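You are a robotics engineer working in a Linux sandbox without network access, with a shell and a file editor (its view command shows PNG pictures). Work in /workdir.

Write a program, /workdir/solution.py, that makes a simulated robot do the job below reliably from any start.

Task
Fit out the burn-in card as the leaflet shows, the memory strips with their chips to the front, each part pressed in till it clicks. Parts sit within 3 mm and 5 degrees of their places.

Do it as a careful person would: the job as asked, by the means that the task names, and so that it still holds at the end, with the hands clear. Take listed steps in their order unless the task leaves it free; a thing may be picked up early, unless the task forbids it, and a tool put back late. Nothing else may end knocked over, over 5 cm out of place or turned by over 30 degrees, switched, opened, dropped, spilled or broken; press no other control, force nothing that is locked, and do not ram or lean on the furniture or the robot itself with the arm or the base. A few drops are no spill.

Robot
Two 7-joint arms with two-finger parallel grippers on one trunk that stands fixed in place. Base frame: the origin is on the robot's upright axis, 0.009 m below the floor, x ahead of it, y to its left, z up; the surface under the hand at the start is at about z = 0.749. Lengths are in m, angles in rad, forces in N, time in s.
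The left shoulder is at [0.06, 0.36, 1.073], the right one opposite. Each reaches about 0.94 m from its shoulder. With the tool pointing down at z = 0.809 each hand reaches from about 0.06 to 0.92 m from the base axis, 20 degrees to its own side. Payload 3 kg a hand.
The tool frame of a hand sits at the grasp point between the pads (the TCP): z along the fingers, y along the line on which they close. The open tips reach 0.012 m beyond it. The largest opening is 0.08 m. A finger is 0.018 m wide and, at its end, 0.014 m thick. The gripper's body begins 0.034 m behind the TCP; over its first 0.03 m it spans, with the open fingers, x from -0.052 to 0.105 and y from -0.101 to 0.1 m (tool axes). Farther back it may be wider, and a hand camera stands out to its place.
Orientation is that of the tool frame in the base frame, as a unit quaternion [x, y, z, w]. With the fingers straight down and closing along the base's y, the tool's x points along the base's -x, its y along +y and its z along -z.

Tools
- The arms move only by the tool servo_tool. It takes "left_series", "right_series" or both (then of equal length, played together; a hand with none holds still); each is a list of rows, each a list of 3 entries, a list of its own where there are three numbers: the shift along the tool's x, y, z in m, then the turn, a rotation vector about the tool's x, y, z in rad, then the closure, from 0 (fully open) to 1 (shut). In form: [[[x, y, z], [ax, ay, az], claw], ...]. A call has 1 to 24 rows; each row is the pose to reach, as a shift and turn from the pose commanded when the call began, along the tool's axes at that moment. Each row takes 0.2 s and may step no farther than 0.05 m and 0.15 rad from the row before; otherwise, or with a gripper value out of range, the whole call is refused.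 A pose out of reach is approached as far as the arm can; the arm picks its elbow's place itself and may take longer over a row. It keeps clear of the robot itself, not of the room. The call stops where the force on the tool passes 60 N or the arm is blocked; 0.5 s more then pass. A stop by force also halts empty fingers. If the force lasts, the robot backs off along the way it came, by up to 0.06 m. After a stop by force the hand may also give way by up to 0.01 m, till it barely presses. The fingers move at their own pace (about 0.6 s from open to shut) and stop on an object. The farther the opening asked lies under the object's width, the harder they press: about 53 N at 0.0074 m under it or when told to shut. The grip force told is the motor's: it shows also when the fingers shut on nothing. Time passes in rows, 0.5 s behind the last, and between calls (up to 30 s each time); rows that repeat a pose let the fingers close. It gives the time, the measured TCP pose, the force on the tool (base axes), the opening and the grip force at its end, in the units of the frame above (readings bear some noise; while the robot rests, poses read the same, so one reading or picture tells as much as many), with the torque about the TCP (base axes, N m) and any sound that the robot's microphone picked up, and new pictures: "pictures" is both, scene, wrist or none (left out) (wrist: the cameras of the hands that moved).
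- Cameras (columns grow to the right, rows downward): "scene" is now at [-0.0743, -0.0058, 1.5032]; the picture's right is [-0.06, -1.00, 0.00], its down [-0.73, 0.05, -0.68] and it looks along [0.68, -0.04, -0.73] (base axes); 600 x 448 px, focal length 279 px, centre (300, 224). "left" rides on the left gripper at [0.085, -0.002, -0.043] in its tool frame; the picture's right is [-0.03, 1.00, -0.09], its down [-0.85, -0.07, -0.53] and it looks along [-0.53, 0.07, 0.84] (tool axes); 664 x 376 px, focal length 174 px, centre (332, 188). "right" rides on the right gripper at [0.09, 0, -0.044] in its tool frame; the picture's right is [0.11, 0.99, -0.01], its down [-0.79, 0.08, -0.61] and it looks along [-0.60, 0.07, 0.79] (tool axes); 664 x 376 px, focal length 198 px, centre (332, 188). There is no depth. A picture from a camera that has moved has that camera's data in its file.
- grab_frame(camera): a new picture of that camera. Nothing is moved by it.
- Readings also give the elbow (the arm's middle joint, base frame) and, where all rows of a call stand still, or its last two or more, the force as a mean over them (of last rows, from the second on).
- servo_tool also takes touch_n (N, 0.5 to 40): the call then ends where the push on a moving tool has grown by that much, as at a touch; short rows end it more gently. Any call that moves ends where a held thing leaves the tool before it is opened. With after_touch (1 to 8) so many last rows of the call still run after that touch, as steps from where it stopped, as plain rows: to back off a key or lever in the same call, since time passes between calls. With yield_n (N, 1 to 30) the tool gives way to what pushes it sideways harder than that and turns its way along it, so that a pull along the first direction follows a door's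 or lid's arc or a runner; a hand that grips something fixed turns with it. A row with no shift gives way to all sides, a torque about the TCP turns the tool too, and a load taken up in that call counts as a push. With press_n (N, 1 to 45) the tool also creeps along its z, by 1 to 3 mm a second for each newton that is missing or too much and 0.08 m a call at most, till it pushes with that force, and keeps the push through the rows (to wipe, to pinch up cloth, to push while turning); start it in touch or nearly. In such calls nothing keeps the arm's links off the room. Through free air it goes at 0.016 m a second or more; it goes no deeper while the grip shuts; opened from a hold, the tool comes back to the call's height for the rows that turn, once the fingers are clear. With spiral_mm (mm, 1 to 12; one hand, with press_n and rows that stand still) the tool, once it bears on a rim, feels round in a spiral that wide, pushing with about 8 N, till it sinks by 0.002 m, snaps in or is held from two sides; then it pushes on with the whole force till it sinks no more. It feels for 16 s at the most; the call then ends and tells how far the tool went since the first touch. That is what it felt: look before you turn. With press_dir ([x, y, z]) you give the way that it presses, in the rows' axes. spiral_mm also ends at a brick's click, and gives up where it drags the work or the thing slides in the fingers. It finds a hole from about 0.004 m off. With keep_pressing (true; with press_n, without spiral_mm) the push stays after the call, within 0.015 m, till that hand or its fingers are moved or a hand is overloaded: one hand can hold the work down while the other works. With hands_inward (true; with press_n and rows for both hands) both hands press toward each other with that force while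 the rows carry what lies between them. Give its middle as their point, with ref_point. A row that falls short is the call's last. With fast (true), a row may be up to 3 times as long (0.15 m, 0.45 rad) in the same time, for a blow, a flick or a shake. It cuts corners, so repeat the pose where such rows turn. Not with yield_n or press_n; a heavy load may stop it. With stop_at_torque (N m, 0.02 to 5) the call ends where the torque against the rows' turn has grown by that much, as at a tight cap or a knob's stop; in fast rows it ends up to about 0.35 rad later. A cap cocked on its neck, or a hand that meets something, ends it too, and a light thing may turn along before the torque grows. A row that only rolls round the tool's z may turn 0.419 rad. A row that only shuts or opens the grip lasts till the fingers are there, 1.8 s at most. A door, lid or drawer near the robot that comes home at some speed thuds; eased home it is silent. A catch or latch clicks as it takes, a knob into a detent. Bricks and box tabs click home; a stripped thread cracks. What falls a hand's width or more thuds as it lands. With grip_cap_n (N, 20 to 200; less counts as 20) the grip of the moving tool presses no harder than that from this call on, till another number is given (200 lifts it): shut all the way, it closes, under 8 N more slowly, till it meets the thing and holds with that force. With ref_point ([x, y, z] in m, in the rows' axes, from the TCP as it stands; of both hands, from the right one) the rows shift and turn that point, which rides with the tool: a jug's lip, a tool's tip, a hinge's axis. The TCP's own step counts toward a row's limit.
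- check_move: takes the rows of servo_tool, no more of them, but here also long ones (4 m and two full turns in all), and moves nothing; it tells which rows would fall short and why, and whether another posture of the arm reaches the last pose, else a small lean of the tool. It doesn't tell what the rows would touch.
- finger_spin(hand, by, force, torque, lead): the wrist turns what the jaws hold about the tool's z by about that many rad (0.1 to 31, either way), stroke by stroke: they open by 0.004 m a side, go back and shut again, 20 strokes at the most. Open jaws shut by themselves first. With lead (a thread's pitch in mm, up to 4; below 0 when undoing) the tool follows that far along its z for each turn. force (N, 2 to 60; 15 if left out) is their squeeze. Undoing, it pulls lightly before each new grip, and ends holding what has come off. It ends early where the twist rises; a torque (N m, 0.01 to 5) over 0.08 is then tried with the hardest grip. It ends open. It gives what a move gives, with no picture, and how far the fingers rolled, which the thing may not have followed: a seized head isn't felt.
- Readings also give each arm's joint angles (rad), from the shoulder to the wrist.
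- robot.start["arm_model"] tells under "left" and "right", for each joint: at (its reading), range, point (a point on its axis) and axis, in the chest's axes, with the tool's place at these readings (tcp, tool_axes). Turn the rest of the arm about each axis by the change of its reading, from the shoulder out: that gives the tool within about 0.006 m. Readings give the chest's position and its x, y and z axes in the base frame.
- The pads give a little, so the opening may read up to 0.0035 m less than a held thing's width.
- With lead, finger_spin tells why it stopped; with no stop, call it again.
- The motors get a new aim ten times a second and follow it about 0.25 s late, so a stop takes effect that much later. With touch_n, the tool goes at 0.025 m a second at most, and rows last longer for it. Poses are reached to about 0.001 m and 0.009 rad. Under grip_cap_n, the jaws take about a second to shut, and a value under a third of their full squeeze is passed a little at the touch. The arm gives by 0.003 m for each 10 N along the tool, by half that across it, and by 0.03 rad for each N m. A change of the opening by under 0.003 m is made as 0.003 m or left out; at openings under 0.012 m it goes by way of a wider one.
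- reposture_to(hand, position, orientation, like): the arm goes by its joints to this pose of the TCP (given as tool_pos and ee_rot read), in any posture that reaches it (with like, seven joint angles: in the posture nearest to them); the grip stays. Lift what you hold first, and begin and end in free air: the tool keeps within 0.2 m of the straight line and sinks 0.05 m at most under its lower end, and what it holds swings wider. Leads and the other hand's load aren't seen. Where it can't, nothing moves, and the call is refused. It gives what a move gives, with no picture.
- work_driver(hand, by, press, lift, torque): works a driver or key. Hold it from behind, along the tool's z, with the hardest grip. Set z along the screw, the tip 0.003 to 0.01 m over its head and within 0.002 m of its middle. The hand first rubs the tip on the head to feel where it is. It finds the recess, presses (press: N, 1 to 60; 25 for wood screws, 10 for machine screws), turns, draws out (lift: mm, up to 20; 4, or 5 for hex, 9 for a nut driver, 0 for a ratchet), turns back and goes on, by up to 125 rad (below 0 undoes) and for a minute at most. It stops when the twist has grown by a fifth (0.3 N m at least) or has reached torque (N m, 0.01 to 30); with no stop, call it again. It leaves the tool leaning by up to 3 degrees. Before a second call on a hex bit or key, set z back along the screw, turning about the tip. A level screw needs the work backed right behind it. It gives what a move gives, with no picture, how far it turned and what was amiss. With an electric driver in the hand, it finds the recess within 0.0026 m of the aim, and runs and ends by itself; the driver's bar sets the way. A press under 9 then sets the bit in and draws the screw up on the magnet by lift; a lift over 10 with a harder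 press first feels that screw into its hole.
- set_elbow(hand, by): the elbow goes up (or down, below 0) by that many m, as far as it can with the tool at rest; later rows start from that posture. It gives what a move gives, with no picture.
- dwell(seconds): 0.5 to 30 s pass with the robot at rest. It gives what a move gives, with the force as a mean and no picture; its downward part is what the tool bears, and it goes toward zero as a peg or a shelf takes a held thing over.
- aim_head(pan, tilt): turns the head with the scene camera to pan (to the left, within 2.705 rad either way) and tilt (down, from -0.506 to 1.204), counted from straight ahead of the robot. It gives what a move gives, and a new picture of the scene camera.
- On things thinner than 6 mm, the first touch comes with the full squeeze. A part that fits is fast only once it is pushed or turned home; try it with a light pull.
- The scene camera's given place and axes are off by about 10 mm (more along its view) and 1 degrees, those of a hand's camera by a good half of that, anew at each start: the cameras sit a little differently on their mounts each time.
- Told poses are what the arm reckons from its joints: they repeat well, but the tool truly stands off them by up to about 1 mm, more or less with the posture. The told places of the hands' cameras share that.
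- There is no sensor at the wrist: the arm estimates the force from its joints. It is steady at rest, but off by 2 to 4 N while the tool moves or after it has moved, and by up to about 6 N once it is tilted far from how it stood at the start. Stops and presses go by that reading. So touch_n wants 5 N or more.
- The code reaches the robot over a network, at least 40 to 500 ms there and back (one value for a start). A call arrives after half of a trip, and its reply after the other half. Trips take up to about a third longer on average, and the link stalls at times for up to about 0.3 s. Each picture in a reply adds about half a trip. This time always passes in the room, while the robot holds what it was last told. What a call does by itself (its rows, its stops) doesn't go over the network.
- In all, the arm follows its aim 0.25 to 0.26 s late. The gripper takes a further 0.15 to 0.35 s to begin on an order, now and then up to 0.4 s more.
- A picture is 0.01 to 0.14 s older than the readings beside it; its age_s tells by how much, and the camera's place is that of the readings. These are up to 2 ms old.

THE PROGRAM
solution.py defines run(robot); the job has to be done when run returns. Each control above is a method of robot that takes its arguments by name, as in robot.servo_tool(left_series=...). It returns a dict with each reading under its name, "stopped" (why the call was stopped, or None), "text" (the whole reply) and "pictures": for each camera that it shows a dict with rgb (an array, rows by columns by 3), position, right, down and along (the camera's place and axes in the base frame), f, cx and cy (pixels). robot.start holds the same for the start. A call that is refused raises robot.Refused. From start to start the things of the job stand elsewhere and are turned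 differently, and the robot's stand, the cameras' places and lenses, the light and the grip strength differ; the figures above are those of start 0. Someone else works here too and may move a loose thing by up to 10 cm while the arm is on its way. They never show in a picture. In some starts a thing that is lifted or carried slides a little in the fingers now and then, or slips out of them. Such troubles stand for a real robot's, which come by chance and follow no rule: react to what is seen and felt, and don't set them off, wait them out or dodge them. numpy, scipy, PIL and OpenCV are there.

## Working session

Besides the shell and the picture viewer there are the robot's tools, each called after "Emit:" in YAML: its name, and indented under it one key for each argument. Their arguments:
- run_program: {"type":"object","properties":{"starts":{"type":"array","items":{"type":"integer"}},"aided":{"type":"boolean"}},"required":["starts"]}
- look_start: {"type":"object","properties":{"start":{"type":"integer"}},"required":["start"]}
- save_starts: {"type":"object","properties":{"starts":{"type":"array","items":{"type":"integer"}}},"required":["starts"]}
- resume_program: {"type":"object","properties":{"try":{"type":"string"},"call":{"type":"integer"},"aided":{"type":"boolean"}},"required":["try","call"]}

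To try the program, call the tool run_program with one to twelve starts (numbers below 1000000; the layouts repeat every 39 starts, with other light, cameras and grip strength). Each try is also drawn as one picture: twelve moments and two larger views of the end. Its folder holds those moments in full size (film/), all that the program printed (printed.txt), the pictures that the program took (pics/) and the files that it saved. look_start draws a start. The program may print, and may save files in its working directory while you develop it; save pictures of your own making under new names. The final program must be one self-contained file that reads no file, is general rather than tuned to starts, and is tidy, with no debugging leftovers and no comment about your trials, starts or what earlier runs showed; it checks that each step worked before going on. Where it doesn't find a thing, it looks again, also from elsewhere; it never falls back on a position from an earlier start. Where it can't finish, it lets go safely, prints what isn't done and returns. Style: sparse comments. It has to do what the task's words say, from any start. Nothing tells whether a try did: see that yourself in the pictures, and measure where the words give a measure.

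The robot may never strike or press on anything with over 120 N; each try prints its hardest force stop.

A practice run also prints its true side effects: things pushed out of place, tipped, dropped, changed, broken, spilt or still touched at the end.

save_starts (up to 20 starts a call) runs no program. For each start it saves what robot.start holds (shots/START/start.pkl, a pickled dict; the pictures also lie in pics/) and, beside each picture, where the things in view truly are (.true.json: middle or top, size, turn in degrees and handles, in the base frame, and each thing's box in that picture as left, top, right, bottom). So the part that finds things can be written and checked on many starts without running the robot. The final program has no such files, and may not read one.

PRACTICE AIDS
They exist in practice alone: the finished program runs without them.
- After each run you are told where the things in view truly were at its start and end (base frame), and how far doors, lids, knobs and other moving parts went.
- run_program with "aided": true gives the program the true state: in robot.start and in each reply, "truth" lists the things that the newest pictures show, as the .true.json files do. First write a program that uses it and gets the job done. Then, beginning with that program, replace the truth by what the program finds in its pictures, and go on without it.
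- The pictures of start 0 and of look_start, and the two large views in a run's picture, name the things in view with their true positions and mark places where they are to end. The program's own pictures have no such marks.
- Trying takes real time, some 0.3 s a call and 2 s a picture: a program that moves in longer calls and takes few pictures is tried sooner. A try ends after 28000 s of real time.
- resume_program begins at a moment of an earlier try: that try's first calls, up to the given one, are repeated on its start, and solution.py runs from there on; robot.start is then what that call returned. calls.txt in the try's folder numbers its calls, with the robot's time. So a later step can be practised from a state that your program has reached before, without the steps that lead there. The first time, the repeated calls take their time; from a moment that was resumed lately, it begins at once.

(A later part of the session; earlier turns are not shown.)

```bash
cd /workdir && cat src/50_arm.py; cat build.sh final.sh
```

```text
# ---------------------------------------------------------------- the arms

class Arm:
    def __init__(self, job, name, side):
        self.job, self.name, self.side = job, name, side
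        self.shoulder = np.array([60, 360 * side, 1073])
        self.camera, self.offset = Camera(), np.zeros(3)
        self.aim, self.jaws = self.pose, 80
        self.load = self.grip = None

    def read(self, what):
        return np.array(self.job.reply[f'{self.name}_{what}'])

    @property
    def other(self):
        return next(arm for arm in self.job.arms if arm is not self)

    @property
    def home(self):
        """Where the hand waits: aside, or low over the mat while it holds something."""
        return frame(self.job.station + 110 * Z if self.load else [490, 500 * self.side, 960], tool(180, 20))

    @property
    def pose(self):
        return frame(self.read('tool_pos') * 1000 + self.offset, Rotation.from_quat(self.read('ee_rot')).as_matrix())

    @property
    def gap(self):
        return float(self.read('opening')) * 1000

    @property
    def is_empty(self):
        return self.gap < (.35 if self.read('grasp_force') > 8 else 1.5)

    @property
    def holds_by_rim(self):
        """Tells whether only a strip's board is between the pads, and none of its chips."""
        return self.gap + self.read('grasp_force') / 50 < 2

    @property
    def elbow_swing(self):
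        return abs(np.degrees(self.read('joint angles')[2]))

    @property
    def carried(self):
        return [apply(inv(self.grip), self.load.corners)] if self.load else []

    def posture(self, T):
        """With the elbow up: the wrist's distance from the shoulder, its bend and twist, and the forearm's roll."""
        z = T[..., :3, 2]
        back = T[..., :3, 3] - 207 * z - self.shoulder
        out = unit(back * [1, 1, 0])
        for _ in range(4):
            wrist = back - 88 * out
            stretch, ahead = norm(wrist, axis=-1, keepdims=True), unit(wrist * [1, 1, 0])
            at_wrist = np.arccos(np.minimum((stretch ** 2 + 47624) / (786 * stretch), 1))
            dip = at_wrist + .21 - np.arcsin(unit(wrist)[..., 2:])
            forearm = ahead * np.cos(dip) - Z * np.sin(dip)
            hinge = unit(np.cross(forearm, z) + .06 * np.cross(Z, ahead))
            out = unit(np.cross(z, hinge))
        twist = wrap(45 - self.side * angle(out, -T[..., :3, 0], z))
        return stretch[..., 0], angle(forearm, z, hinge), twist, angle(np.cross(Z, ahead), hinge, forearm)

    def strain(self, T):
        """0 for an easy pose, over 1 for one that is likely out of reach."""
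        stretch, bend, twist, roll = self.posture(T)
        x, y, _ = np.moveaxis(T[..., :3, 3] - 207 * T[..., :3, 2], -1, 0)
        return np.max([0 * bend, (stretch - 670) / 42, (360 - stretch) / 90, (abs(twist) - 120) / 36, (45 - bend) / 33,
                       (abs(roll) - 100) / 35, (330 - x) / 70, (-self.side * y - 130) / 100], 0)

    def coordinates(self, T):
        """Place, lean and azimuth of a tool pose, the azimuth counted the way that the wrist winds."""
        lean, like, twist = swing(-Z, T[:3, 2]), T, self.posture(T)[2]
        if norm(difference(T, self.aim)[3:]) < 10:
            like, twist = self.aim, np.degrees(self.read('joint angles')[6]) + 45
        rough = heading(like[:3, 3] - 200 * like[:3, 2] - self.shoulder) + 180 + self.side * (twist - 45)
        return np.r_[T[:3, 3], lean, rough + wrap(heading(turn(-lean) @ T[:3, 0]) - rough)]

    def line(self, start, goal, step=40):
        a = self.coordinates(start)
        d = self.coordinates(goal) - a
        count = int(max(norm(d[:3]) / step, (norm(d[3:6]) + abs(d[6])) / 7.5)) + 1
        return [frame(c[:3], turn(c[3:6]) @ tool(c[6])) for c in a + np.outer(np.arange(1, count + 1) / count, d)]

    def route(self, goal):
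        """Up, across at a height that clears everything, and down."""
        fingers, body = hand_points(round(self.gap))
        points = np.vstack([fingers[::5], body] + ([skin(self.carried, 8)] if self.load else []))
        level = min(self.aim[2, 3], goal[2, 3])
        while True:
            start, end = (shifted(T, max(level - T[2, 3], 0) * Z) for T in (self.aim, goal))
            depth = self.job.bench.wide.depth(apply(np.array(self.line(start, end, 15)), points)).max() + 8
            if depth < 0 or level > 1080:
                return self.line(self.aim, start) + self.line(start, end) + [end] + self.line(end, goal, 25) + [goal]
            level += depth + 3

    def rows(self, poses):
        rows, v = [], np.zeros(3)
        for D in inv(self.aim) @ np.array(poses):
            short = turn_of(D[:3, :3])
            v = min(short, short - 360 * unit(short), key=lambda w: norm(w - v))
            rows.append([(D[:3, 3] / 1000).tolist(), np.radians(v).tolist(), float(1 - self.jaws / 80)])
        return {f'{self.name}_series': rows}

    def reaches(self, goal):
        path = self.line(self.aim, goal)
        path = path[::-1][::len(path) // 6 + 1][::-1]
        text = self.job.robot.check_move(**self.rows(path + [goal]))['text']
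        if 'other arm' in text and (self.other.load or self.other.park()):
            return bool(self.other.load) or self.reaches(goal)
        if 'short by' in text: log('check', len(path) + 1, np.round(self.posture(goal)), text[:130])  #D
        if 'short by' in text and ('another posture' in text or '(row 1:' in text) and self.park():
            return self.reaches(goal)
        return 'short by' not in text

    def play(self, poses, **options):
        """Follows the poses; tells whether the move ended early."""
        for k in range(0, len(poses), 24):
            chunk = poses[k:k + 24]
            reply = self.job.note(self.job.robot.servo_tool(**self.rows(chunk), **options))
            early = bool(reply['stopped']) or 'out of reach' in reply['text']
            if early and not ('touch_n' in options and 'as much as' in str(reply['stopped'])): log('!', self.name, chunk[-1][:3, 3].round(), str(reply['stopped'])[:200], [l[:200] for l in reply['text'].split('\n') if 'out of reach' in l])  #D
            self.aim = self.pose if early else chunk[-1]
            if self.load and 'left the tool' in str(reply['stopped']):
                self.set_jaws(self.jaws)
            if early:
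                return True
        return False

    def go(self, goal, step=40):
        if self.play(self.line(self.aim, goal, step) + [goal]) and not self.is_at(goal):
            raise Trouble('the arm was held up')

    def is_at(self, goal):
        return norm(difference(self.pose, goal)) < 3

    def travel(self, goal, together=False):
        if not together:
            self.other.park()
        for attempt in range(4):
            if attempt == 2:
                self.park()
            self.play(self.route(goal))
            if self.is_at(goal):
                return
            self.aim = self.pose
        raise Trouble('the arm was held up')

    def park(self):
        """Gets out of the way and brings the elbow back up; tells whether that took a move."""
        if self.is_at(self.home):
            return False
        if self.load:
            self.other.park()
        if self.play(self.route(self.home)):
            self.play(self.route(self.home))
        if self.elbow_swing > 30 or not self.is_at(self.home):
            with contextlib.suppress(self.job.robot.Refused):
                log('  reposture', self.name, self.read('joint angles'))  #D
                self.job.note(self.job.robot.reposture_to(
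                    hand=self.name, position=((self.home[:3, 3] - self.offset) / 1000).tolist(),
                    orientation=Rotation.from_matrix(self.home[:3, :3]).as_quat().tolist(),
                    like=[-.3, .1, 0, 2.3, 0, 1.15, -.2]))
                log('   ->', self.read('joint angles'))  #D
                self.aim = self.pose
        return self.is_at(self.home)

    def visit(self, goal):
        """Goes to a viewpoint if that is in reach; tells whether it got about there."""
        if self.reaches(goal):
            self.other.park()
            self.play(self.route(goal))
        return norm(difference(self.pose, goal)) < 5

    def approach(self, goal):
        """Viewpoints on the way in to the other hand."""
        aside = (goal[..., :3, :3] @ EYE) * X
        shifts = [x * unit(aside) - .5 * aside + [0, 75 * self.side, 5] for x in (-60, 60)]
        return [shifted(goal, shift) for shift in shifts] + [goal @ frame(-45 * Z)]

    def feel(self, way, step, force=7):
        """Shifts the tool till it meets something; gives the way that is left."""
        goal, rest = shifted(self.aim, way), self.read('ft_force')
        for _ in range(4):
            if not self.play(self.line(self.aim, goal, step), touch_n=force):
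                return 0.
            left = (goal - self.pose)[:3, 3] @ unit(way)
            if norm(difference(self.pose, shifted(goal, -left * unit(way)))) < 2:
                self.aim = shifted(goal, -left * unit(way))
            if (rest - self.read('ft_force')) @ unit(way) > force / 2:
                break
        return left

    def set_jaws(self, gap, **options):
        self.jaws = gap
        self.play([self.aim] * 2, **options)

    def close_on(self, shape, T, width, leeway=4):
        """Grips the part at T; a strip is held hard only by its faces."""
        self.set_jaws(0, grip_cap_n=20 if self.job.kind == 'strip' and width > 3 else 200)
        log('  closed', round(width, 1), round(self.gap, 1), self.read('grasp_force'), self.read('ft_force'))  #D
        if self.is_empty or not width - leeway < self.gap < width + 2:
            self.let_go(width + SLACK)
            raise Trouble('the fingers missed it')
        self.load, self.grip = shape, centred(inv(T) @ self.pose)
        if width < 3 and self.holds_by_rim:
            self.grip = shifted(self.grip, .7 * Y)

    def wiggle_up(self):
        sway = np.outer(np.resize((.7, .7, -.7, -.7), 16), self.aim[:3, 1])
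        self.play([*shifted(self.aim, sway + np.outer(.75 * np.arange(1, 17), Z)), shifted(self.aim, 16 * Z)])

    def let_go(self, gap=None):
        self.load = None
        self.set_jaws(gap or min(self.gap + SLACK - .5, 80))
        self.go(self.aim @ frame(-40 * Z), 10)

    def shoot(self, base=np.eye(4)):
        picture = self.job.robot.grab_frame(camera=self.name)['pictures'][self.name]
        shot, solids = Shot(picture, self.camera, base @ frame(self.offset)), hand_solids(self.gap)
        return shot.without([apply(base @ self.pose, points) for points in solids[:1] + solids[-4:] + self.carried])

    def shoot_other(self):
        """A shot of what the other hand holds, in that hand's frame."""
        shot, gap = self.shoot(inv(self.other.pose)), self.other.gap
        return shot.without([solid for solid in hand_solids(gap)[-4:] if shot.eye[1] * np.sign(solid[0, 1]) > gap / 2])

    def shoot_pair(self, baseline):
        first = self.shoot()
        self.play(self.aim @ frame(np.outer((.5, 1, 1), Y * baseline)))
        second = self.shoot()
        return [first, second] if norm(second.eye - first.eye) > .7 * baseline else []

    def views(self, place, distance, wanted, baseline=0):
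        """Brings the camera to free viewpoints of the place, one for each wanted direction; None is any new one."""
        bench, random = self.job.bench, self.job.random
        azimuths = np.arange(0, 360, 20) + random.uniform(0, 20)
        choices = itertools.product(azimuths, (-15, 0, 15, 30, 45), (-22, 0, 14, 26), (1, 1.3))
        choices = np.array(list(choices))
        poses = np.array([viewpoint(place, azimuth, tilt, distance * far, down)
                          for azimuth, tilt, down, far in choices])
        eyes = apply(poses, EYE[None])[:, 0]
        sights, strain = unit(eyes - place), np.maximum(self.strain(poses), self.strain(poses @ frame(Y * baseline)))
        costs = strain / 3 + abs(choices) @ [0, 1 / 250, 1 / 130, 1] + abs(self.posture(poses)[2]) / 900
        points = np.vstack([each[::3] for each in hand_points(80)])
        points = np.vstack([points, points + Y * baseline])
        good = (strain < .9) & (sights[:, 2] > .62) & (poses[:, 2, 3] > bench.table + 55)
        k = np.flatnonzero(good & bench.in_sight(place, eyes))
        k, done = k[bench.wide.depth(apply(poses[k], points)).max(1) < -8], []
        while len(k) and len(done) < len(wanted):
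            if wanted[len(done)] is None:
                gain = np.min([norm(sights[k] - sight, axis=1) - .4 * n for n, sight in enumerate(done)], 0, initial=.6)
            else:
                gain = -np.maximum(norm(sights[k] - unit(wanted[len(done)]), axis=1), .15)
            best = k[np.argmax(2 * gain - costs[k])]
            k = k[k != best]
            if self.visit(poses[best]):
                if self.jaws < 80 and not self.load:
                    self.set_jaws(80)
                done.append(sights[best])
                yield

    def look(self, place, distance, count):
        if self.elbow_swing > 60:
            self.park()
        baseline = distance / 5.8
        wanted = [Z, None, None][:count]
        return [shot for _ in self.views(place, distance, wanted, baseline) for shot in self.shoot_pair(baseline)]


EYE = np.array([87., 0, -43])


def viewpoint(target, azimuth, tilt, distance, down=0):
    """The tool pose from which the hand's camera has the target that many degrees below its middle."""
    R, slant = tool(azimuth, tilt), np.radians(34 + down)
    return frame(target - R @ (EYE + distance * np.array([-np.sin(slant), 0, np.cos(slant)])), R)


def centred(grip, axis=None):
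    """The grip as it is once the fingers have squared and centred the part, along the axis if one is given."""
    axis = np.sign(grip[:3, 1]) * (abs(grip[:3, 1]) > .97 if axis is None else axis)
    return nudged(grip, np.r_[-axis * (grip[:3, 3] @ axis), swing(grip[:3, 1], axis)])
cd /workdir; cat src/*.py dev/wrap.py > solution.py; [ -n "$1" ] && sed -i "s/^SKIP = ()/SKIP = '$1'/" solution.py; [ -n "$2" ] && sed -i "s/^DROP = {}/DROP = $2/" solution.py; python3 -c "import solution"
cd /workdir; cat src/*.py | grep -v '#D$' | sed 's/#F //' > solution.py; python3 -c "import solution"
```

```bash
cd /workdir && cat src/45_bench.py src/20_models.py
```

```text
# ---------------------------------------------------------------- the bench

class Bench:
    """What is known of the card, the stands for the parts and everything else on the bench."""

    def __init__(self):
        self.card, self.table, self.scale, self.stands = frame([650, 0, 755]), 755 - BOARD, 1., {}
        self.fitted, self.cloud = [], np.zeros((0, 3))
        self.chart()

    @property
    def base(self):
        return apply(self.card, self.card_solids()[0][1])

    def shape(self, kind):
        return shape_of(kind, self.scale)

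    def seats(self, kind, mouth):
        """The poses in which a part may sit in its socket."""
        corners = self.shape(kind).corners
        foot = corners[corners[:, 2] < corners[:, 2].min() + .1].mean(0)
        seat = self.card @ frame((mouth - PLUNGE[kind] * Z) * self.scale - foot)
        return seat @ BOTH_WAYS[:1 if kind == 'strip' else 2]

    def card_solids(self):
        solids = [(material, points * self.scale) for material, points in card_solids()]
        return solids + [solid for kind, T in self.fitted for solid in placed(self.shape(kind).solids, T)]

    def known(self, strips=()):
        things = [*self.stands.items(), *(('strip', T) for T in strips)]
        solids = [solid for kind, T in things for solid in placed(self.shape(kind).solids, T)]
        return placed(self.card_solids(), self.card) + solids

    def is_on_mat(self, shape, T):
        return apply(T, shape.corners)[:, 2].min() < self.table + 2.5

    def is_on_card(self, T):
        return (abs((inv(self.card) @ T)[:2, 3]) < [110, 90]).all() and T[2, 3] > self.card[2, 3]

    def would_slide(self, shape, T):
        """Tells whether the part can be dragged without taking a stand along."""
        return self.is_on_mat(shape, T) or self.is_on_card(T) or (shape.is_long and abs(T[2, 1]) > .96)

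    def is_fitted(self, T):
        offsets = [(kind, abs((inv(self.card @ seat) @ T)[:3, 3])) for kind, seat in self.fitted]
        return any((offset < np.array(BODY[kind]) / 2 + 4 * (kind == 'strip') * Y).all() for kind, offset in offsets)

    def is_racked(self, T):
        slots = (np.outer(RACK_SLOTS, Y) + RACKED * Z) * self.scale
        return 'rack' in self.stands and norm(apply(self.stands['rack'], slots) - T[:3, 3], axis=1).min() < 5

    def see(self, shots):
        """Takes in stereo pairs of shots."""
        points = np.vstack([stereo(a, b) for a, b in zip(shots[::2], shots[1::2])])
        points = np.vstack([self.cloud, points[points[:, 2] > self.table + 3]])
        _, distinct = np.unique((points / 1.4).astype(int) @ [2 ** 24, 2 ** 12, 1], return_index=True)
        self.cloud = without_strays(carve(points[distinct], shots), self.table)
        self.chart()

    def beside(self, solids, margin):
        """The cloud without the points over or under the solids."""
        return self.cloud[Relief(*AREA).add_solids(solids).grown(margin).depth(self.cloud) < -500]

    def chart(self, modelled=(), margin=5, others=()):
        """Draws the height maps, in which the others stand in for the cloud at the modelled solids."""
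        self.exact = Relief(*AREA, self.table).add_solids([points for _, points in self.known()] + list(others))
        cloud = self.beside([self.base, *modelled], margin)
        self.seen = Relief(*AREA).add_points(cloud[self.exact.grown(4).depth(cloud) < 0])
        raised = np.where(self.exact.heights > self.table + .1, self.exact.heights, -1e3)
        heights = np.maximum(self.seen.heights, raised)
        self.near, self.wide = Relief(*AREA, heights).grown(3), Relief(*AREA, np.maximum(heights, self.table)).grown(12)

    def crowding(self, poses, gap):
        """A cost for how near the hand comes to things in each pose; endless where it would hit them."""
        costs = []
        for chunk in np.split(poses, range(200, len(poses), 200)):
            fingers, body = (apply(chunk, points) for points in hand_points(round(gap)))
            hits = (self.exact.depth(fingers).max(1) > .5) | (self.near.depth(body).max(1) > 0)
            hits |= body[..., 2].min(1) < self.table + 3
            closeness = np.clip(self.wide.depth(body).max(1), 0, 12)
            k = np.flatnonzero(~hits & (closeness > 8))
            hits[k] = self.near.depth(apply(chunk[k], hand_points(0, 6)[1])).max(1) > 0
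            cost = np.clip(self.near.depth(fingers), 0, 6).sum(1) / 120
            cost += np.clip(self.seen.depth(fingers), 0, 8).sum(1) / 25
            costs += list(np.where(hits, np.inf, cost + closeness / 8))
        return np.array(costs)

    def tightness(self, poses, gap):
        """A cost for poses in which the fingertips only just miss a known solid."""
        beside = Relief(*AREA, cv2.dilate(self.exact.heights, None))
        return np.clip(beside.depth(apply(poses, fingertips(gap))).max(1, initial=0) - .5, 0, 4)

    def ways_out(self, shape, T):
        """The best shifts, each with its cost, by which the part at T might slide into the open."""
        ground = Relief(*AREA, np.maximum(self.exact.heights, self.seen.heights))
        body = skin([apply(T, shape.corners)], 3)
        lengths = (16, 32, 55) if shape.is_long and self.is_on_card(T) else [min(np.ptp(shape.corners), 55)]
        ways = turn(np.outer(heading(T[:3, 0]) + np.arange(0, 360, 15), Z)) @ X
        pulls = np.vstack([ways * length for length in lengths])
        track = body + np.linspace(0, 1, 12)[:, None, None, None] * pulls[:, None]
        snags = np.clip(ground.depth(track) - np.maximum(ground.depth(body), 0) - .5, 0, 3).mean((0, 2))
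        costs = 30 * snags + np.clip(ground.grown(20).depth(track[-1]) - 20, 0, 4).mean(1) + norm(pulls, axis=1) / 30
        slope, best = T[:3, 2] * np.sign(T[2, 2]), [(costs[k], pulls[k]) for k in np.argsort(costs)[:10]]
        if shape.is_long and self.is_on_card(T) and .25 < slope[2] < .6:  # a ramp on a slot: draw it up till it tips flat
            best.append((3, slope * [9, 9, -11]))
        return best

    def cover(self, shift):
        """How much the card would run into if it were shifted."""
        around = apply(inv(shifted(self.card, shift)), self.beside([self.base], 8))
        return np.sqrt((abs(around) < [*self.card_solids()[0][1].max(0)[:2] + 8, 30]).all(1).sum())

    def lumps(self):
        """The middles of unknown things that are about as large as the heat sink."""
        tops = Relief(*AREA).add_points(self.cloud[self.exact.grown(3).depth(self.cloud) < -7]).grown(3).heights
        for window in ndimage.find_objects(ndimage.label(tops > 0)[0]):
            low, high = np.array([(k.start, k.stop) for k in window]).T * AREA[2] + AREA[0]
            if 24 < min(high - low) and max(high - low) < 60 and 20 < tops[window].max() - self.table < 80:
                yield np.r_[(low + high) / 2, max(tops[window].max() - 26, self.table + 5)]

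    def in_sight(self, place, eyes):
        rays = place + 12 * Z + unit(eyes - place)[:, None] * np.arange(45, 200, 4)[:, None]
        return (self.near.depth(rays) > 0).sum(1) < 2


@lru_cache
def shape_of(kind, scale):
    return Shape(MODELS[kind], scale, {'holder': 3, 'strip': 2}.get(kind, 1.2))


def placed(solids, T):
    return [(material, apply(T, points)) for material, points in solids]


# ---------------------------------------------------------------- ways to hold a part

AREA = (200, -750), (1200, 750), 1.5
SLACK = 7


def skin(solids, spacing):
    points, random = [], np.random.default_rng(0)
    for corners in solids:
        for a, b, c in corners[ConvexHull(corners).simplices]:
            points += list(random.dirichlet([.5] * 3, int(2 * norm(np.cross(b - a, c - a)) / spacing ** 2)) @ [a, b, c])
    _, distinct = np.unique(np.round(np.array(points) / spacing), axis=0, return_index=True)
    return np.vstack([*solids, np.array(points)[distinct]])


@lru_cache
def hand_points(gap, spacing=15):
    """Samples of the fingers and, that far apart, of the rest of the hand."""
    solids = hand_solids(gap)
    return skin(solids[-4:], 3.5), skin(solids[:-4], spacing)


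def fingertips(gap):
    return np.array([(x, side * (gap / 2 + y), z) for x in range(-9, 10, 3) for y in np.linspace(-2, 14, 6)
                     for side in (-1, 1) for z in (12, 7, 2)])


@lru_cache
def hand_relief(gap):
    """The room that a hand takes up while it comes along its z and closes to the gap."""
    area, solids = ((-200, -200), (200, 200), .5), hand_solids(gap)
    relief = Relief(*area).add_solids(solids[-4:] + hand_solids(gap + SLACK)[-4:]).grown(1.2)
    relief.heights = np.maximum(relief.heights, Relief(*area).add_solids(solids[:-4]).grown(2.5).heights)
    return relief


def hold_costs(grips, half):
    """Costs of tool poses in a part's frame: for a weak hold, and for pressing the part in like that."""
    weak, awkward = [], []
    for grip in grips:
        across = np.eye(3)[abs(grip[:3, 1]).argmax()]
        face = face_points(tuple(half * (1 - across)))
        x, _, z = ((face - grip[:3, 3]) @ grip[:3, :3]).T
        contact = face[(abs(x) < 8.4) & (z > -9.5) & (z < 11.6)]
        share = min(len(contact) / np.prod(np.minimum(4 * half * (1 - across) + 1, 34)), 1)
        middle, extent = (contact.mean(0), norm(contact.std(0)) + .1) if len(contact) else (half, .1)
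        weak.append(.6 * (1 / share - 1) + norm(middle) / 40 if share > .15 else np.inf)
        shallow = max(middle[2] / half[2] - .62, 0) * (half[1] < 1.5)  # a strip that is held above its chips leans
        cost = 6 * norm(middle[:2]) / half[0] + 4 / extent + 8 * (1 + grip[2, 2]) + 10 * shallow
        awkward.append(cost if grip[2, 2] < -.74 and shallow < .17 else np.inf)
    return np.array(weak), np.array(awkward)


@lru_cache
def face_points(half):
    return np.array(list(itertools.product(*[np.linspace(-h, h, int(4 * h) + 1) for h in half])))


@lru_cache
def grips_of(kind, scale):
    """For each way of closing on the part: the width, tool poses in the part's frame, and their two costs."""
    half, groups = np.array(BODY[kind]) * scale / 2, []
    sides = (0, 10, 20, 32, 45) if kind == 'strip' else (0, 4, 8, 10, 12)
    depths = np.array([-7, -4, -2.5, -1.7, -.8, .8, 2, 4, 6.5]) - 12
    offsets = itertools.product(sorted({*sides, *np.negative(sides)}), [0], depths)
    offsets = frame(list(offsets))
    for axis in (Y, Z) if kind == 'strip' else (X, Y):
        width, start = 2 * half @ axis, Y if axis[2] else -Z
        turns = [turn(axis * k) @ np.c_[np.cross(way * axis, start), way * axis, start]
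                 for k in range(0, 360, 10) for way in (1, -1)]
        grips = (frame(R=np.array(turns))[:, None] @ offsets).reshape(-1, 4, 4)
        closed = Relief((-200, -200), (200, 200), .5).add_solids(hand_solids(width + 2.6))
        grips = grips[[closed.depth(apply(T, shape_of(kind, scale).edge)).max() < -2 for T in inv(grips)]]
        weak, awkward = hold_costs(grips, half)
        groups.append((width, *(each[weak < np.inf] for each in (grips, weak, awkward))))
    return groups


def rough_grips(shape, T):
    """For each direction of closing, the width of the part at T and tool poses that hold it anyhow."""
    long = shape.is_long
    corners = (shape.corners * [not long, 1, 1]) @ T[:3, :3].T
    middles = apply(T, np.outer(range(-60, 61, 6) if long else [0], X))
    depths = -2, -5, -8, -11.2, -10.5 - corners[:, 2].max() / 2
    offsets = itertools.product([0] if long else range(-10, 11, 2), [0], depths)
    offsets = frame([offset for offset in offsets if long or offset[2] < -7])
    for azimuth in heading(T[:3, 0]) + np.arange(0, 360, 180 if long else 6):
        turns = np.array([tool(azimuth, tilt) for tilt in (-24, -12, 0, 12, 21, 30, 45)])
        span = corners @ turns[0, :, 1]
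        poses = frame(middles[:, None] + turns[0, :, 1] * (span.min() + span.max()) / 2, turns)
        yield np.ptp(span), (poses[:, :, None] @ offsets).reshape(-1, 4, 4)


def righting_grips(shape, T):
    """Widths and tool poses with which the closing fingers stand the leaning strip at T upright."""
    up = T[:3, 2] * np.sign(T[2, 2])
    turns = np.array([tool(heading(T[:3, 0]) + way, tilt) for way in (0, 180) for tilt in (0, 15, 30)])
    for bite in (10, 14) if .4 < up[2] < .98 else ():
        tops = apply(T, np.outer(range(-48, 49, 12), X)) + up * shape.corners[:, 2].max()
        poses = frame(tops[:, None] - bite / 2 * up * [1, 1, 2], turns) @ frame(-12 * Z)
        yield bite * norm(up[:2]) + 3, poses.reshape(-1, 4, 4)


def touches(shape, T):
    """Tool poses in which the closed fingertips rest on the part at T, and how far off its middle they do."""
    top = Relief(*AREA).add_solids([apply(T, shape.corners)]).grown(1.5)
    half = int(shape.corners[:, 0].max())
    spots = list(itertools.product(range(-half, half + 1, half // 3), range(-15, 16, 3), [0]))
    turns = np.array([tool(azimuth) for azimuth in range(0, 360, 45)])
    poses = frame(T[:3, 3], turn(Z * heading(T[:3, 0]))) @ frame(np.array(spots)[:, None], turns).reshape(-1, 4, 4)
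    tips = apply(poses, fingertips(0))
    depths = top.depth(tips) - 1.5
    bearing = (depths > depths.max(1, keepdims=True) - 1) & (depths > -50)
    k = np.flatnonzero(bearing.sum(1) > 4)
    middles = (tips[k] * bearing[k, :, None]).sum(1) / bearing[k].sum(1)[:, None]
    off = norm((middles - T[:3, 3])[:, :2], axis=1) / half + norm((middles - poses[k, :3, 3])[:, :2], axis=1) / 12
    return shifted(poses[k], np.outer(depths[k].max(1), Z)), off


def facing(a, b, side):
    """The part's axes such that hands along its a and b come from above, the first on that side."""
    up, across = -unit(a + b), unit(b - a) * side
    return np.stack([np.cross(across, up), across, up], -2)


def best_takers(grips, width, takers, room=0):
    """For each grip, the cheapest of the takers (cost, width, grip) for which it leaves room, and the cost."""
    costs, choices = np.full(len(grips), np.inf), np.zeros(len(grips), int)
    points = np.vstack([*hand_points(round(width)), hand_points(round(width + SLACK))[0]])
    tips = np.array([(x, y * (width / 2 + 1), z) for x in (-8, 8) for y in (-1, 1) for z in (-9, 2, 11)])
    for index, (cost, other_width, other) in enumerate(takers):
        apart = np.degrees(np.arccos(np.clip(grips[:, :3, 2] @ other[:3, 2], -1, 1)))
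        total = cost + ((apart - 85) / 35) ** 2
        k = np.flatnonzero((apart > 45) & (total < costs - .1))
        for some in (tips, points[::12], points):
            k = k[hand_relief(other_width).depth(apply(inv(other) @ grips[k], some)).max(1) < -room]
        costs[k], choices[k] = total[k], index
    return costs, choices


# ---------------------------------------------------------------- the things, at their nominal size

COLOURS = {'mat': (110, 138, 165), 'base': (130, 130, 135), 'board': (36, 100, 56), 'slot': (40, 40, 40),
           'white': (200, 200, 200), 'jack': (175, 60, 50), 'orange': (220, 120, 48), 'brown': (175, 100, 52),
           'yellow': (225, 190, 48), 'red': (208, 52, 56), 'brass': (210, 170, 65), 'navy': (30, 55, 120),
           'dark': (52, 52, 54), 'green': (36, 100, 56), 'steel': (150, 150, 150), 'alloy': (135, 150, 165),
           'grey': (145, 148, 158), 'hole': (85, 85, 85)}
METALS = {'steel', 'alloy', 'brass'}
COMMON = {'green', 'dark', 'white', 'board', 'slot'}
FAINT = {'base', 'board', 'hole'}
BY_HUE = {'slot', 'brown', 'orange', 'yellow', 'red', 'brass', 'green'}
CHIPS, RACK_SLOTS = np.arange(-3.5, 4) * 15.12, np.arange(-1.5, 2) * 24

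# A part's z points away from its socket; its origin is the middle of its body.
MODELS = {
    'strip': [('green', box(0, .7, -15, 15, 132.8, 1.2)), ('white', box(31, 1.3, -2.3, 10.2, 40.5, .2))]
             + [('dark', box(x, -.55, -4.1, 10, 10.4, 1.3)) for x in CHIPS],
    'relay': [('orange', box(0, 0, -11.4, 11.4, 22.8, 16.2, 1.3)), ('dark', box(0, 0, -17.4, -11, 18, 12))],
    'fuse': [('yellow', box(0, 0, -6.1, 3.3, 17.6, 4, .4)), ('yellow', box(0, 0, 3.3, 6.1, 18.6, 4.9, .4))]
            + [('steel', box(x, 0, -12.8, -5.5, 5.3, .8)) for x in (-4.6, 4.6)],
    'flash': [('brown', box(0, 0, -6.9, 6.8, 31, 26.9, 1.4)), ('navy', box(0, 0, -8.8, -6.9, 34, 27.8)),
              ('dark', box(0, 0, -15, -8.8, 26, 18)), ('dark', box(0, 0, 6, 7.05, 19.1, 14.1))]
             + [('steel', box(x, 0, 6, 7.4, 3.7, 18)) for x in (-11.25, 11.25)],
    'sink': [('alloy', box(0, 0, -11, -7, 28, 28))]
            + [('alloy', box(0, 4.35 * k, -7, 11, 28, 2)) for k in range(-3, 4)],
    'link': [('red', box(0, 0, -8.9, 8.9, 28.9, 9, 2.1))]
            + [('brass', rod(x, 0, -18.4, -8.4, 1.75)) for x in (-9.5, 9.5)],
    'holder': [('grey', box(0, 0, 0, 5, 198.3, 105.1)), ('grey', box(-79.4, 26.6, 5, 10, 19.4, 25.4))]
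              + [('grey', box(x, 26.6, 5, 10, 25.3, 33.4)) for x in (20.6, 75.4)]
              + [('grey', box(x, -31, 5, 15, 10, 29.7)) for x in (-75, -25)]
              + [('grey', box(x, -31, 5, 12, 7.4, 21.5)) for x in (30, 75)],
    'rack': [('dark', box(0, 0, 0, 4.8, 154.4, 99.5))]
            + [('dark', box(0, y, 4.8, 15.4, 144, 10.2)) for y in RACK_SLOTS],
}

# The leaflet's steps: part, and the middle of each socket's mouth in the card's frame (z from its board).
STEPS = [('strip', [(-22, y, 8.1) for y in (70, 45, 20, -5)]),
         ('relay', [(83, 60, 7.3)]),
         ('fuse', [(83, 22, 7.8), (83, -5, 7.8)]),
         ('flash', [(-76, -52, 7.3), (-26, -52, 7.3)]),
         ('sink', [(24, -52, 5.9)]),
         ('link', [(77, -36, 9.5), (77, -64, 9.5)])]
# Heights over the mat of the card's board and of the middle of a strip in its rack.
BOARD, RACKED = 13.8, 20.8
# How far each part goes into its socket, and the size of the body by which it is held.
PLUNGE = {'strip': 6.8, 'relay': 6, 'fuse': 6.5, 'flash': 6.2, 'sink': 3.9, 'link': 9.5}
BODY = {'strip': (132.8, 2.4, 30), 'relay': (22.8, 16.2, 22.8), 'fuse': (18.2, 4.4, 12.1),
        'flash': (31, 26.9, 13.7), 'sink': (28, 28, 22), 'link': (28.9, 9, 17.8)}


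def card_solids():
    solids = [('base', box(0, 0, -BOARD, -1.6, 208, 169)), ('board', box(0, 0, -1.6, 0, 206, 166))]
    sockets = {'strip': ('slot', 139.8, 8.3, None), 'relay': ('white', 25, 19, (19, 13)),
               'fuse': ('white', 21.4, 8.2, None), 'flash': ('white', 33, 25, (27, 19)),
               'sink': ('slot', 34.6, 34.6, None)}
    latch = box(0, 0, 0, 21.8, 4.3, 7.3)
    for kind, mouths in STEPS:
        for x, y, z in mouths:
            if kind == 'link':
                solids += [('jack', rod(x + side * 9.5, y, 0, z, 6.1)) for side in (-1, 1)]
                continue
            material, width, depth, hole = sockets[kind]
            solids.append((material, box(x, y, 0, z, width, depth)))
            if hole:
                solids.append(('hole', box(x, y, z, z + .01, *hole)))
            if kind == 'strip':
                solids += [('white', apply(frame([x + side * 70, y, -1.6], turn(Y * side * 10.6)), latch))
                           for side in (-1, 1)]
    return solids


def hand_solids(gap):
    """The hand in its tool frame; the last four solids are the fingers."""
    solids = [np.vstack([box(0, 0, -35, -34, 36, 196), box(0, 0, -100, -50, 62, 204)]),
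              box(-38, 0, -100, -45.5, 28, 34), rod(0, 0, -220, -100, 56),
              apply(frame([87, 0, -43], turn(-Y * 34)), box(0, 0, -28, 0, 27, 32)),
              np.vstack([box(30, 0, -95, -78, 1, 24), box(85, 0, -72, -58, 1, 24)])]
    for side in (-1, 1):
        root = box(0, side * (gap / 2 + 8.5), -10, -9, 18, 12)
        solids += [box(0, side * (gap / 2 + 7), -9.5, 12, 18, 14),
                   np.vstack([root, box(0, side * (gap / 2 + 20), -36, -30, 21, 14)])]
    return solids
```

```bash
cd /workdir && cat dev/ed.py dev/wrap.py; ls; ls -d */040* 2>/dev/null; cat $(ls -d */040* | head -1)/log.txt | cut -c1-200 | head -90
```

```text
def sub(f, a, b):
    import glob
    f = glob.glob(f'/workdir/src/{f}*')[0]
    s = open(f).read(); assert s.count(a) == 1, (f, s.count(a), a); open(f, 'w').write(s.replace(a, b))
def between(f, a, b, new):
    import glob
    f = glob.glob(f'/workdir/src/{f}*')[0]
    s = open(f).read(); assert s.count(a) == 1, (f, s.count(a), a)
    i = s.index(a); k = s.index(b, i + 1) if b else len(s)
    open(f, 'w').write(s[:i] + new + s[k:])


import pickle, time, traceback, copy
np.set_printoptions(suppress=True, precision=2, linewidth=200)
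SKIP = ()
DROP = {}
DROPS = []
DICE = np.random.default_rng()
KEPT, LOG, JOB, FAILS = [], [], [], []
NAMES = {'flash': 'flash carrier', 'sink': 'heat sink', 'relay': 'orange relay', 'fuse': 'blade fuse', 'link': 'bias link', 'strip': 'memory strip'}
def log(*a):
    import re, resource
    m = resource.getrusage(0).ru_maxrss // 1000
    if m > MEM[0] + 20: MEM[0] = m; LOG.append(f'  mem {m}')
    LOG.append(re.sub(r'(?<=\S) +', ' ', ' '.join(str(x) for x in a)).replace('[ ', '[').replace(' ]', ']'))
def keep(tag, shots, *a):
    KEPT.append((tag, [dict({k: copy.deepcopy(v) for k, v in s.__dict__.items() if k not in ('rgb', 'open', 'bare', 'camera')}, camera=dict(s.camera.__dict__), n=NUM[id(s.rgb)], open=cv2.imencode('.png', s.open)[1]) for s in shots], copy.deepcopy(a), len(LOG)))
NUM, Q, MEM = {}, [], [0]
def off(job, T):
    if 'truth' not in job.robot.start: return ''
    c = apply(T, (job.shape.corners.min(0) + job.shape.corners.max(0)) / 2)
    ts = [t for t in job.robot.truth if t['name'] == NAMES[job.kind]]
    if not ts: return 'off ?'
    t = min(ts, key=lambda t: norm(np.array(t['centre']) * 1000 - c)); m = 180 if job.kind == 'strip' else 90
    return f"off {(np.array(t['centre']) * 1000 - c).round(1)} yaw {(t['yaw'] - heading(T[:3, 0]) + m) % (2 * m) - m:.0f} tilt {t['tilt']}/{np.degrees(np.arccos(np.clip(T[2, 2], -1, 1))):.0f}"
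class Spy:
    def __init__(s, r): s.r, s.truth, s.n, s.calls = r, [], 0, 0
    def __getattr__(s, k):
        f = getattr(s.r, k)
        if k in ('start', 'Refused'): return f
        def g(**kw):
            hit = None
            if k == 'servo_tool' and DROP and len(kw) == 1:
                (key, rows), = kw.items(); arm = JOB[0].arms[key[0] == 'l']; job = JOB[0]
                steps = norm(np.diff([[0, 0, 0]] + [row[0] for row in rows], axis=0), axis=1)
                if arm.load and not arm.other.load and steps.sum() > .08:
                    hit = next((i for i in range(len(rows) - 1) if DICE.random() < DROP.get(job.kind, DROP.get('', 0)) * steps[i] * (not DROP.get('over') or job.bench.exact.depth(apply(arm.aim, np.array(rows[i + 1][0]) * 1000) * [1, 1, 0]) > job.bench.table + 2) * (DROPS.count(job.mouth) < DROP.get('most', 9))), None)
            if hit is not None:
                DROPS.append(job.mouth)
                loose = float(1 - min(arm.gap + 12, 80) / 80)
                f(**{key: [[a, b, c if i < hit - 1 else loose] for i, (a, b, c) in enumerate(rows[:hit + 2])]})
                r = dict(f(**{key: [[[0, 0, 0], [0, 0, 0], 1.]] * 2}), stopped='dropped')
            else: r = f(**kw)
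            s.calls += 1
            if 'left_elbow' in r: Q.append((s.calls, len(LOG), r['time_s'], *[np.r_[r[n + '_joint angles'], r[n + '_elbow'], r[n + '_tool_pos'], r[n + '_ee_rot'], r[n + '_opening'], r[n + '_ft_force'], r[n + '_grasp_force']] for n in ('right', 'left')]))
            if r.get('truth'): s.truth = r['truth']
            if k == 'grab_frame': NUM[id(r['pictures'][kw['camera']]['rgb'])] = s.n; s.n += 1
            return r
        return g
_run, _Job = run, Job
def Job(robot):
    j = _Job(robot); JOB.append(j)
    if DROP.get('preset'):
        up, fit = j.set_up, j.fit
        so = [(k, m) for k, ms in STEPS for m in ms][:DROP['preset']]
        def set_up():
            up(); b = j.bench; b.fitted = [(k, inv(b.card) @ b.seats(k, m)[0]) for k, m in so]; b.chart()
            j.hints['strip'].append(apply(b.card, np.array([-22, 20, 20])))
        j.set_up, j.make_room, j.fit = set_up, lambda: 0, lambda: (j.kind, j.mouth) in so or fit()
    if SKIP:
        bf = j.bring_forward; j.bring_forward = lambda: j.kind in SKIP or bf()
    return j
def run(robot):
    t0, spy = time.process_time(), Spy(robot)
    try: _run(spy)
    except Exception: log('CRASH', traceback.format_exc()[-900:])
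    open('log.txt', 'w').write('\n'.join(LOG) + '\n')
    pickle.dump(Q, open('q.pkl', 'wb'))
    pickle.dump((JOB[0].bench.scale, KEPT), open('kept.pkl', 'wb'))
    print('fitted', len(JOB[0].bench.fitted), 'calls', spy.calls, 'pics', spy.n, 'mem', MEM[0], 'cpu', round(time.process_time() - t0), [l[8:50] if l[0] == 'T' else l[-200:] for l in LOG if l.startswith(('TROUBLE', 'CRASH'))][:8])
base.py
build.sh
cal0.pkl
cal0.py
dev
final.sh
mont.py
o.py
pics
pr.sh
runs
shots
solution.py
src
start0
t.py
tr.py
v
runs/040_start30
  mem 110
strip (-22, 70, 8.1) t 1067.6
card like 0.54
  mem 221
cal right 10 [624.01 -92.73 750.09] 0.9362 0.48 [-2.7 3.35 5.25 0.07 -0.04 -0.5]
cal left 10 [623.58 -92.75 749.5] 0.935 0.64 [4.45 1.61 1.46 0.28 0.54 -0.07]
strip (-22, 70, 8.1) t 1180.4
relay (83, 60, 7.3) t 1180.4
fuse (83, 22, 7.8) t 1180.4
flash (-76, -52, 7.3) t 1180.4
sink (24, -52, 5.9) t 1180.4
link (77, -36, 9.5) t 1180.4
strip (-22, 70, 8.1) t 1180.4
strip (-22, 45, 8.1) t 1180.4
strip (-22, 20, 8.1) t 1180.4
  reposture right [-0.85 0.06 0.58 2.26 -0.14 1.17 -0.19]
   -> [-0.29 0.06 0.02 2.26 -0.11 1.17 -0.22]
  mem 334
holder [592.1 -269.09 737.13] 0.4 22
  mem 360
  track [-0.25 -0.1 -0.19 -0.1] [0.51 0.51 0.49 0.51]
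  strip [-2.5 -0.4 3.5 -0. -0. -0.7] 0.44 off [-12. 3.9 0.4] yaw -179 tilt 122/0
  rack [638.06 -77.49] 0.26
  mem 420
  locate [637.57 -73.81 756.75] 0.64 off [0.5 -1.2 0.2] yaw 0 tilt 122/115
  pick left 22.1 rough [2.32 -15.83 0.] w 0 tilt 0 grip [-2. 3. 26.33] off [-12. 3.9 0.4] yaw -179 tilt 122/0
  confirm [0.76 -0.57 0.09 0.19] 0.24
  drag -6.0 [0.4 -1.2 4.1]
  dragged [2.13 -5.89 -4.61] [1.1 -0.3 4.]
TROUBLE it had to be drawn into the open first
strip (-22, 20, 8.1) t 1351.1
  reposture left [-0.59 0.07 0.31 2.25 -0.13 1.16 -0.21]
   -> [-0.26 0.05 -0.02 2.26 -0.1 1.16 -0.23]
  track [0.19 0.11 0.32 0.03] [0.52 0.52 0.52 0.52]
  mem 485
  strip [-4.6 -0.9 3.5 0. -0. -0.] 0.42 off [-12. 4.9 0.4] yaw -180 tilt 122/0
  rack [638.23 -78.72] 0.26
  locate [637.58 -73.57 756.8] 0.61 off [0.5 -1.4 0.1] yaw 0 tilt 122/115
  reposture right [-0.95 0.06 0.68 2.27 -0.14 1.15 -0.19]
   -> [-0.26 0.05 -0.02 2.27 -0.1 1.16 -0.22]
  pick left 23.4 rough [-1.68 -15.91 0.] w 0 tilt 0 grip [-2. 3. 26.33] off [-12. 4.9 0.4] yaw -180 tilt 122/0
  confirm [-0.15 -0.15 0. -0.18] 0.35
  drag -6.0 [1.3 -1.8 4.6]
  dragged [1.73 -14.58 -4.54] [3.4 1.7 8.2]
TROUBLE it had to be drawn into the open first
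strip (-22, 20, 8.1) t 1426.6
  track [-0.26 0.06 -0.24 0.04] [0.51 0.51 0.5 0.51]
  mem 529
  strip [-1.8 -0.7 3.5 -0. -0. 0.3] 0.5 off [-12. 3.5 0.4] yaw -180 tilt 122/0
  rack [638.08 -77.11] 0.28
  locate [637.49 -73.67 756.89] 0.64 off [0.5 -1.3 0.] yaw 0 tilt 122/115
  pick left 23.7 rough [2.37 -15.82 0.] w 0 tilt 0 grip [-2. 6. 26.33] off [-12. 3.5 0.4] yaw -180 tilt 122/0
  confirm [0.8 0.71 0.02 0.11] 0.35
  drag -6.0 [-0.8 -1. 4.7]
  dragged [2.08 -8.68 -4.61] [0.1 0.3 3.9]
TROUBLE it had to be drawn into the open first
strip (-22, 20, 8.1) t 1500.9
  track [0.2 -0.08 0.01 -0.05] [0.51 0.51 0.51 0.51]
  strip [-0.4 0.2 3.5 -0. 0. -0.1] 0.33 off [-11.2 2.1 0.4] yaw -180 tilt 122/0
  rack [659.67 -78.04] 0.3
  locate [637.57 -74.16 756.82] 0.64 off [0.5 -0.8 0.1] yaw 0 tilt 122/115
  reposture right [-0.95 0.07 0.68 2.26 -0.15 1.17 -0.18]
   -> [-0.36 0.05 0.08 2.27 -0.11 1.16 -0.22]
  pick left 24.4 rough [-3.5 -31.81 0.] w 0 tilt 0 grip [-2.12 13.77 -16.44] off [0.5 -0.8 0.1] yaw 0 tilt 122/115
  confirm [0.19 -0.16 -0.04 -1.21] 0.47
  drag 2.1952074733015934 [1. -0.6 1.4]
  dragged [-2.6 -28.63 2.] [-1. 0.4 4.3]
TROUBLE it had to be drawn into the open first
strip (-22, 20, 8.1) t 1585.7
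  track [-0.07 -0.06 0.11 0.04] [0.5 0.51 0.51 0.51]
  mem 551
  strip [-0.3 0.2 3.5 -0. 0. 0.1] 0.35 off [-12. 1.4 0.4] yaw -179 tilt 122/0
  rack [637.91 -77.04] 0.29
  locate [637.33 -75.96 757.38] 0.61 off [-0.3 -1. -0.5] yaw 0 tilt 122/116
  pick left 24.6 rough [8.01 -0.89 -4.89] w 0 tilt 0 grip [-22.21 15.08 -14.18] off [-0.3 -1. -0.5] yaw 0 tilt 122/116
  confirm [0.46 -0.24 0.01 0.27] 0.42
  drag 0.9627611842390706 [1.5 -1.7 0.3]
  dragged [2.42 -0.87 0.86] [0.1 -0.5 3.1]
TROUBLE it had to be drawn into the open first
strip (-22, 20, 8.1) t 1666.1
  reposture left [-0.2 0.06 -0.08 2.27 -0.09 1.15 -0.24]
   -> [-0.2 0.05 -0.08 2.27 -0.1 1.16 -0.23]
  track [-0.07 -0.23 -0.11 -0.02] [0.48 0.48 0.48 0.48]
  strip [-0.4 -0.6 3.5 -0. -0. -0.4] 0.51 off [-13.1 1.8 0.4] yaw -180 tilt 122/0
  rack [638.25 -77.53] 0.28
  locate [637.35 -76.47 756.64] 0.64 off [-0.3 -0.5 0.3] yaw 0 tilt 122/115
  reposture right [-1.14 0.08 0.86 2.26 -0.16 1.17 -0.17]
   -> [-0.34 0.05 0.06 2.27 -0.11 1.16 -0.21]
  pick left 25.4 rough [9.48 12.89 0.] w 0 tilt 0 grip [-22. 6. 26.33] off [-13.1 1.8 0.4] yaw -180 tilt 122/0
  confirm [1.04 -0.44 0.05 0.36] 0.23
```

```bash
cd /workdir && grep -n "^def " src/40_parts.py && sed -n '/^def standing_strips/,/^def locate_rack/p' src/40_parts.py; cat dev/sim.py
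```

```text
11:def tone_of(rgb):
17:def tone_shares(tones):
23:def tones_of(material):
33:def colour_odds(shot, materials, known, surroundings, window=np.s_[:, :]):
52:def edge_field(image):
59:def doubled(directions):
65:def new_edges(shot, scene):
119:def search_poses(evidence, seeds, spread, table=0, axes=np.eye(3), free=1):
145:def levelled(shape, T):
151:def best_fit(shots, evidence, poses, spread, axes=np.eye(3)):
163:def resting_poses(shape, place, faces, offsets, pitch):
169:def long_edges(shots, place, table, scene):
197:def poses_along(shape, a, b):
206:def strip_likeness(shots, shape, poses):
228:def stray_strip(shots, evidence, place, table, scene):
250:def locate(shots, shape, place, table, scene):
265:def locate_holder(shots, shape, place, table):
272:def stripes(grey):
278:def likely_places(shots, kind, middle, reach, known):
304:def greenness(shot):
309:def standing_strips(shots, place, table, scale):
337:def refine_strips(shots, shape, strips, racked):
353:def locate_rack(shots, shape, strips, table, scale):
361:def change(before, after):
367:def locate_held(shots, shape, poses, mismatch, play):
def standing_strips(shots, place, table, scale):
    """The poses of the upright strips near the place, found by their bright top edges."""
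    greens, lines, strips = [greenness(shot) for shot in shots], [], []
    ridges = [cv2.morphologyEx(green * shot.smooth()[..., 1], cv2.MORPH_TOPHAT, np.ones((5, 5)))
              for shot, green in zip(shots, greens)]
    ridges = [np.dstack([green * np.minimum(.3 + ridge / 25, 1) * shot.open, shot.open])
              for shot, green, ridge in zip(shots, greens, ridges)]
    for level in range(29, 54, 2):
        middle = np.r_[place[:2], table + level]
        total, count = cv2.split(sum(shot.flatten(ridge, frame(middle), 1, (140, 140))
                                     for shot, ridge in zip(shots, ridges)))
        mean = total / np.maximum(count, .6 * len(shots))
        for yaw in np.arange(0, 180, .75):
            rows = cv2.warpAffine(mean, cv2.getRotationMatrix2D((140, 140), yaw, 1), mean.shape)
            rows = cv2.blur(rows, (2 * int(67 * scale) + 1, 1), borderType=cv2.BORDER_CONSTANT)
            axes = frame(middle, turn(Z * yaw))
            lines += [(rows[v].max(), axes @ frame([rows[v].argmax() - 140, v - 140, -14 * scale]))
                      for v in np.flatnonzero(rows.max(1) > .65)]
    chips = np.array([(x, 0, z) for x in CHIPS for z in (2, 5)]) * scale
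    for _, T in sorted(lines, key=lambda line: -line[0]):
        if all(abs((T - other)[:3, 3] @ other[:3, 1]) > 12 for other in strips):
            sides = [(unit(shot.eye - T[:3, 3]) @ T[:3, 1], sample(green, shot.project(apply(T, chips))[None]).mean())
                     for shot, green in zip(shots, greens)]
            vote = sum(side ** 3 * (green - .4) for side, green in sides)
            strips.append(T @ frame(R=turn(Z * 180 * (vote < 0))))
    return strips


def refine_strips(shots, shape, strips, racked):
    """Fits the upright strips, either way round, to shots of their two sides; racked is their height in the rack."""
    fits = []
    for T in strips:
        nearer = [[apply(other, shape.corners) for other in strips
                   if (other - T)[:3, 3] @ T[:3, 1] * ((shot.eye - T[:3, 3]) @ T[:3, 1]) > 0] for shot in shots]
        views = [shot.without(solids + [apply(T, box(0, 0, -18, -8, 140, 3))]) for shot, solids in zip(shots, nearer)]
        rise = racked - T[2, 3]
        rises, spread = ([rise], [2, 2, .05, .5, .05, 1]) if abs(rise) < 5.5 else ([-2, 0, 2], [2] * 6)
        starts = T @ frame(list(itertools.product([0], (-1, 0, 1), rises)))[:, None] @ BOTH_WAYS
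        fit, share = best_fit(views, Evidence(views, shape, T[:3, 3]), starts.reshape(-1, 4, 4), spread, T[:3, :3])
        toward_top_edge = T[:3, 1] * ((T - fit)[:3, 3] @ T[:3, 1]) / 2
        fits.append((nudged(fit @ frame(4 * Z), np.r_[toward_top_edge, swing(fit[:3, 2], Z)]) @ frame(-4 * Z), share))
    return fits


def locate_rack(shots, shape, strips, table, scale):
from lib import *
import lib
lib.log=log=lambda *a: print(*a)
lib.keep=lambda *a: None
lib.off=lambda *a: ''
class R:
    start={f'{n}_{k}':v for n in('left','right') for k,v in dict(tool_pos=[.4,0,1.],ee_rot=[0,1,0,0],opening=.08).items()}
def job_from(run, n=0):
    scale,K=kept(run,['survey'])
    j=Job(R()); b=j.bench; b.scale=scale
    j.survey_shots,b.cloud,b.card,b.stands,b.fitted=K[n]; b.table=b.card[2,3]-BOARD*scale; b.stands=b.stands if isinstance(b.stands,dict) else {'holder':b.stands}; b.chart()
    return j
def upto(j,n):
    so=[(k,m) for k,ms in STEPS for m in ms]; b=j.bench
    b.fitted=[(k,inv(b.card)@b.seats(k,m)[0]) for k,m in so[:n]]; b.chart(); j.kind,j.mouth=so[n]
def job_at(run, line):
    from stray2 import unpack
    r=glob.glob(f'/workdir/runs/{run}')[0]
    scale,K=pickle.load(open(r+'/kept.pkl','rb'))
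    files = sorted((f for f in glob.glob(r + '/pics/*.png') if not os.path.basename(f).startswith('000_')), key=lambda f: int(os.path.basename(f).split('_')[0]))
    un=lambda shots: unpack([dict(e,file=files[e['n']]) for e in shots])
    K=[k for k in K if k[3]<line]
    j=Job(R()); b=j.bench; b.scale=scale
    sv=[k for k in K if k[0]=='survey'][-1]
    b.cloud,b.card,b.stands,b.fitted=sv[2]; b.table=b.card[2,3]-BOARD*scale
    tr=[k for k in K if k[0]=='track']
    L=open(r+'/log.txt').read().split('\n')[:line]
    upto(j,sum(l.startswith('  fitted') for l in L))
    lk=[k for k in K if k[0]=='look'][-1]; S=un(lk[1]); b.see(S); j.kind=lk[2][0]
    T,share=locate(S,j.shape,lk[2][1],b.table,Shape(b.known(),spacing=4))
    return j,S,T
def replay(run, line):
    from stray2 import unpack
    r=glob.glob(f'/workdir/runs/{run}')[0]
    scale,K=pickle.load(open(r+'/kept.pkl','rb'))
    files = sorted((f for f in glob.glob(r + '/pics/*.png') if not os.path.basename(f).startswith('000_')), key=lambda f: int(os.path.basename(f).split('_')[0]))
    un=lambda shots: unpack([dict(e,file=files[e['n']]) for e in shots])
    K=[k for k in K if k[3]<line]
    j=Job(R()); b=j.bench; b.scale=scale
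    sv=[k for k in K if k[0]=='survey'][-1]
    b.cloud,b.card,b.stands,b.fitted=sv[2]; b.table=b.card[2,3]-BOARD*scale
    L=open(r+'/log.txt').read().split('\n')[:line]
    upto(j,sum(l.startswith('  fitted') for l in L))
    j.survey_shots=un(sv[1]); j.looks=[]
    for k in K:
        if k[0]=='look' and k[3]>=sv[3]:
            S=un(k[1]); b.see(S); j.looks+=S; j.place=k[2][1]
    return j
def blame(j,lo,hi):
    b=j.bench; inside=lambda p:((p>lo)&(p<hi)).all(1); pts=b.cloud[inside(b.cloud)]
    print('blockers',len(pts),*( [pts.min(0).round(),pts.max(0).round()] if len(pts) else []))
    S=j.survey_shots+j.looks; out=[]
    for k,(a,c) in enumerate(zip(S[::2],S[1::2])):
        p=stereo(a,c); p=p[inside(p)]
        if len(p)>5:
            im=a.rgb.copy(); u,v=np.clip(a.project(p),0,[663,375]).astype(int).T; im[v,u]=(255,0,255); out.append((len(p),k,im))
    out.sort(key=lambda o:-o[0]); print([o[:2] for o in out],len(j.survey_shots)//2)
    return [o[2] for o in out]
```

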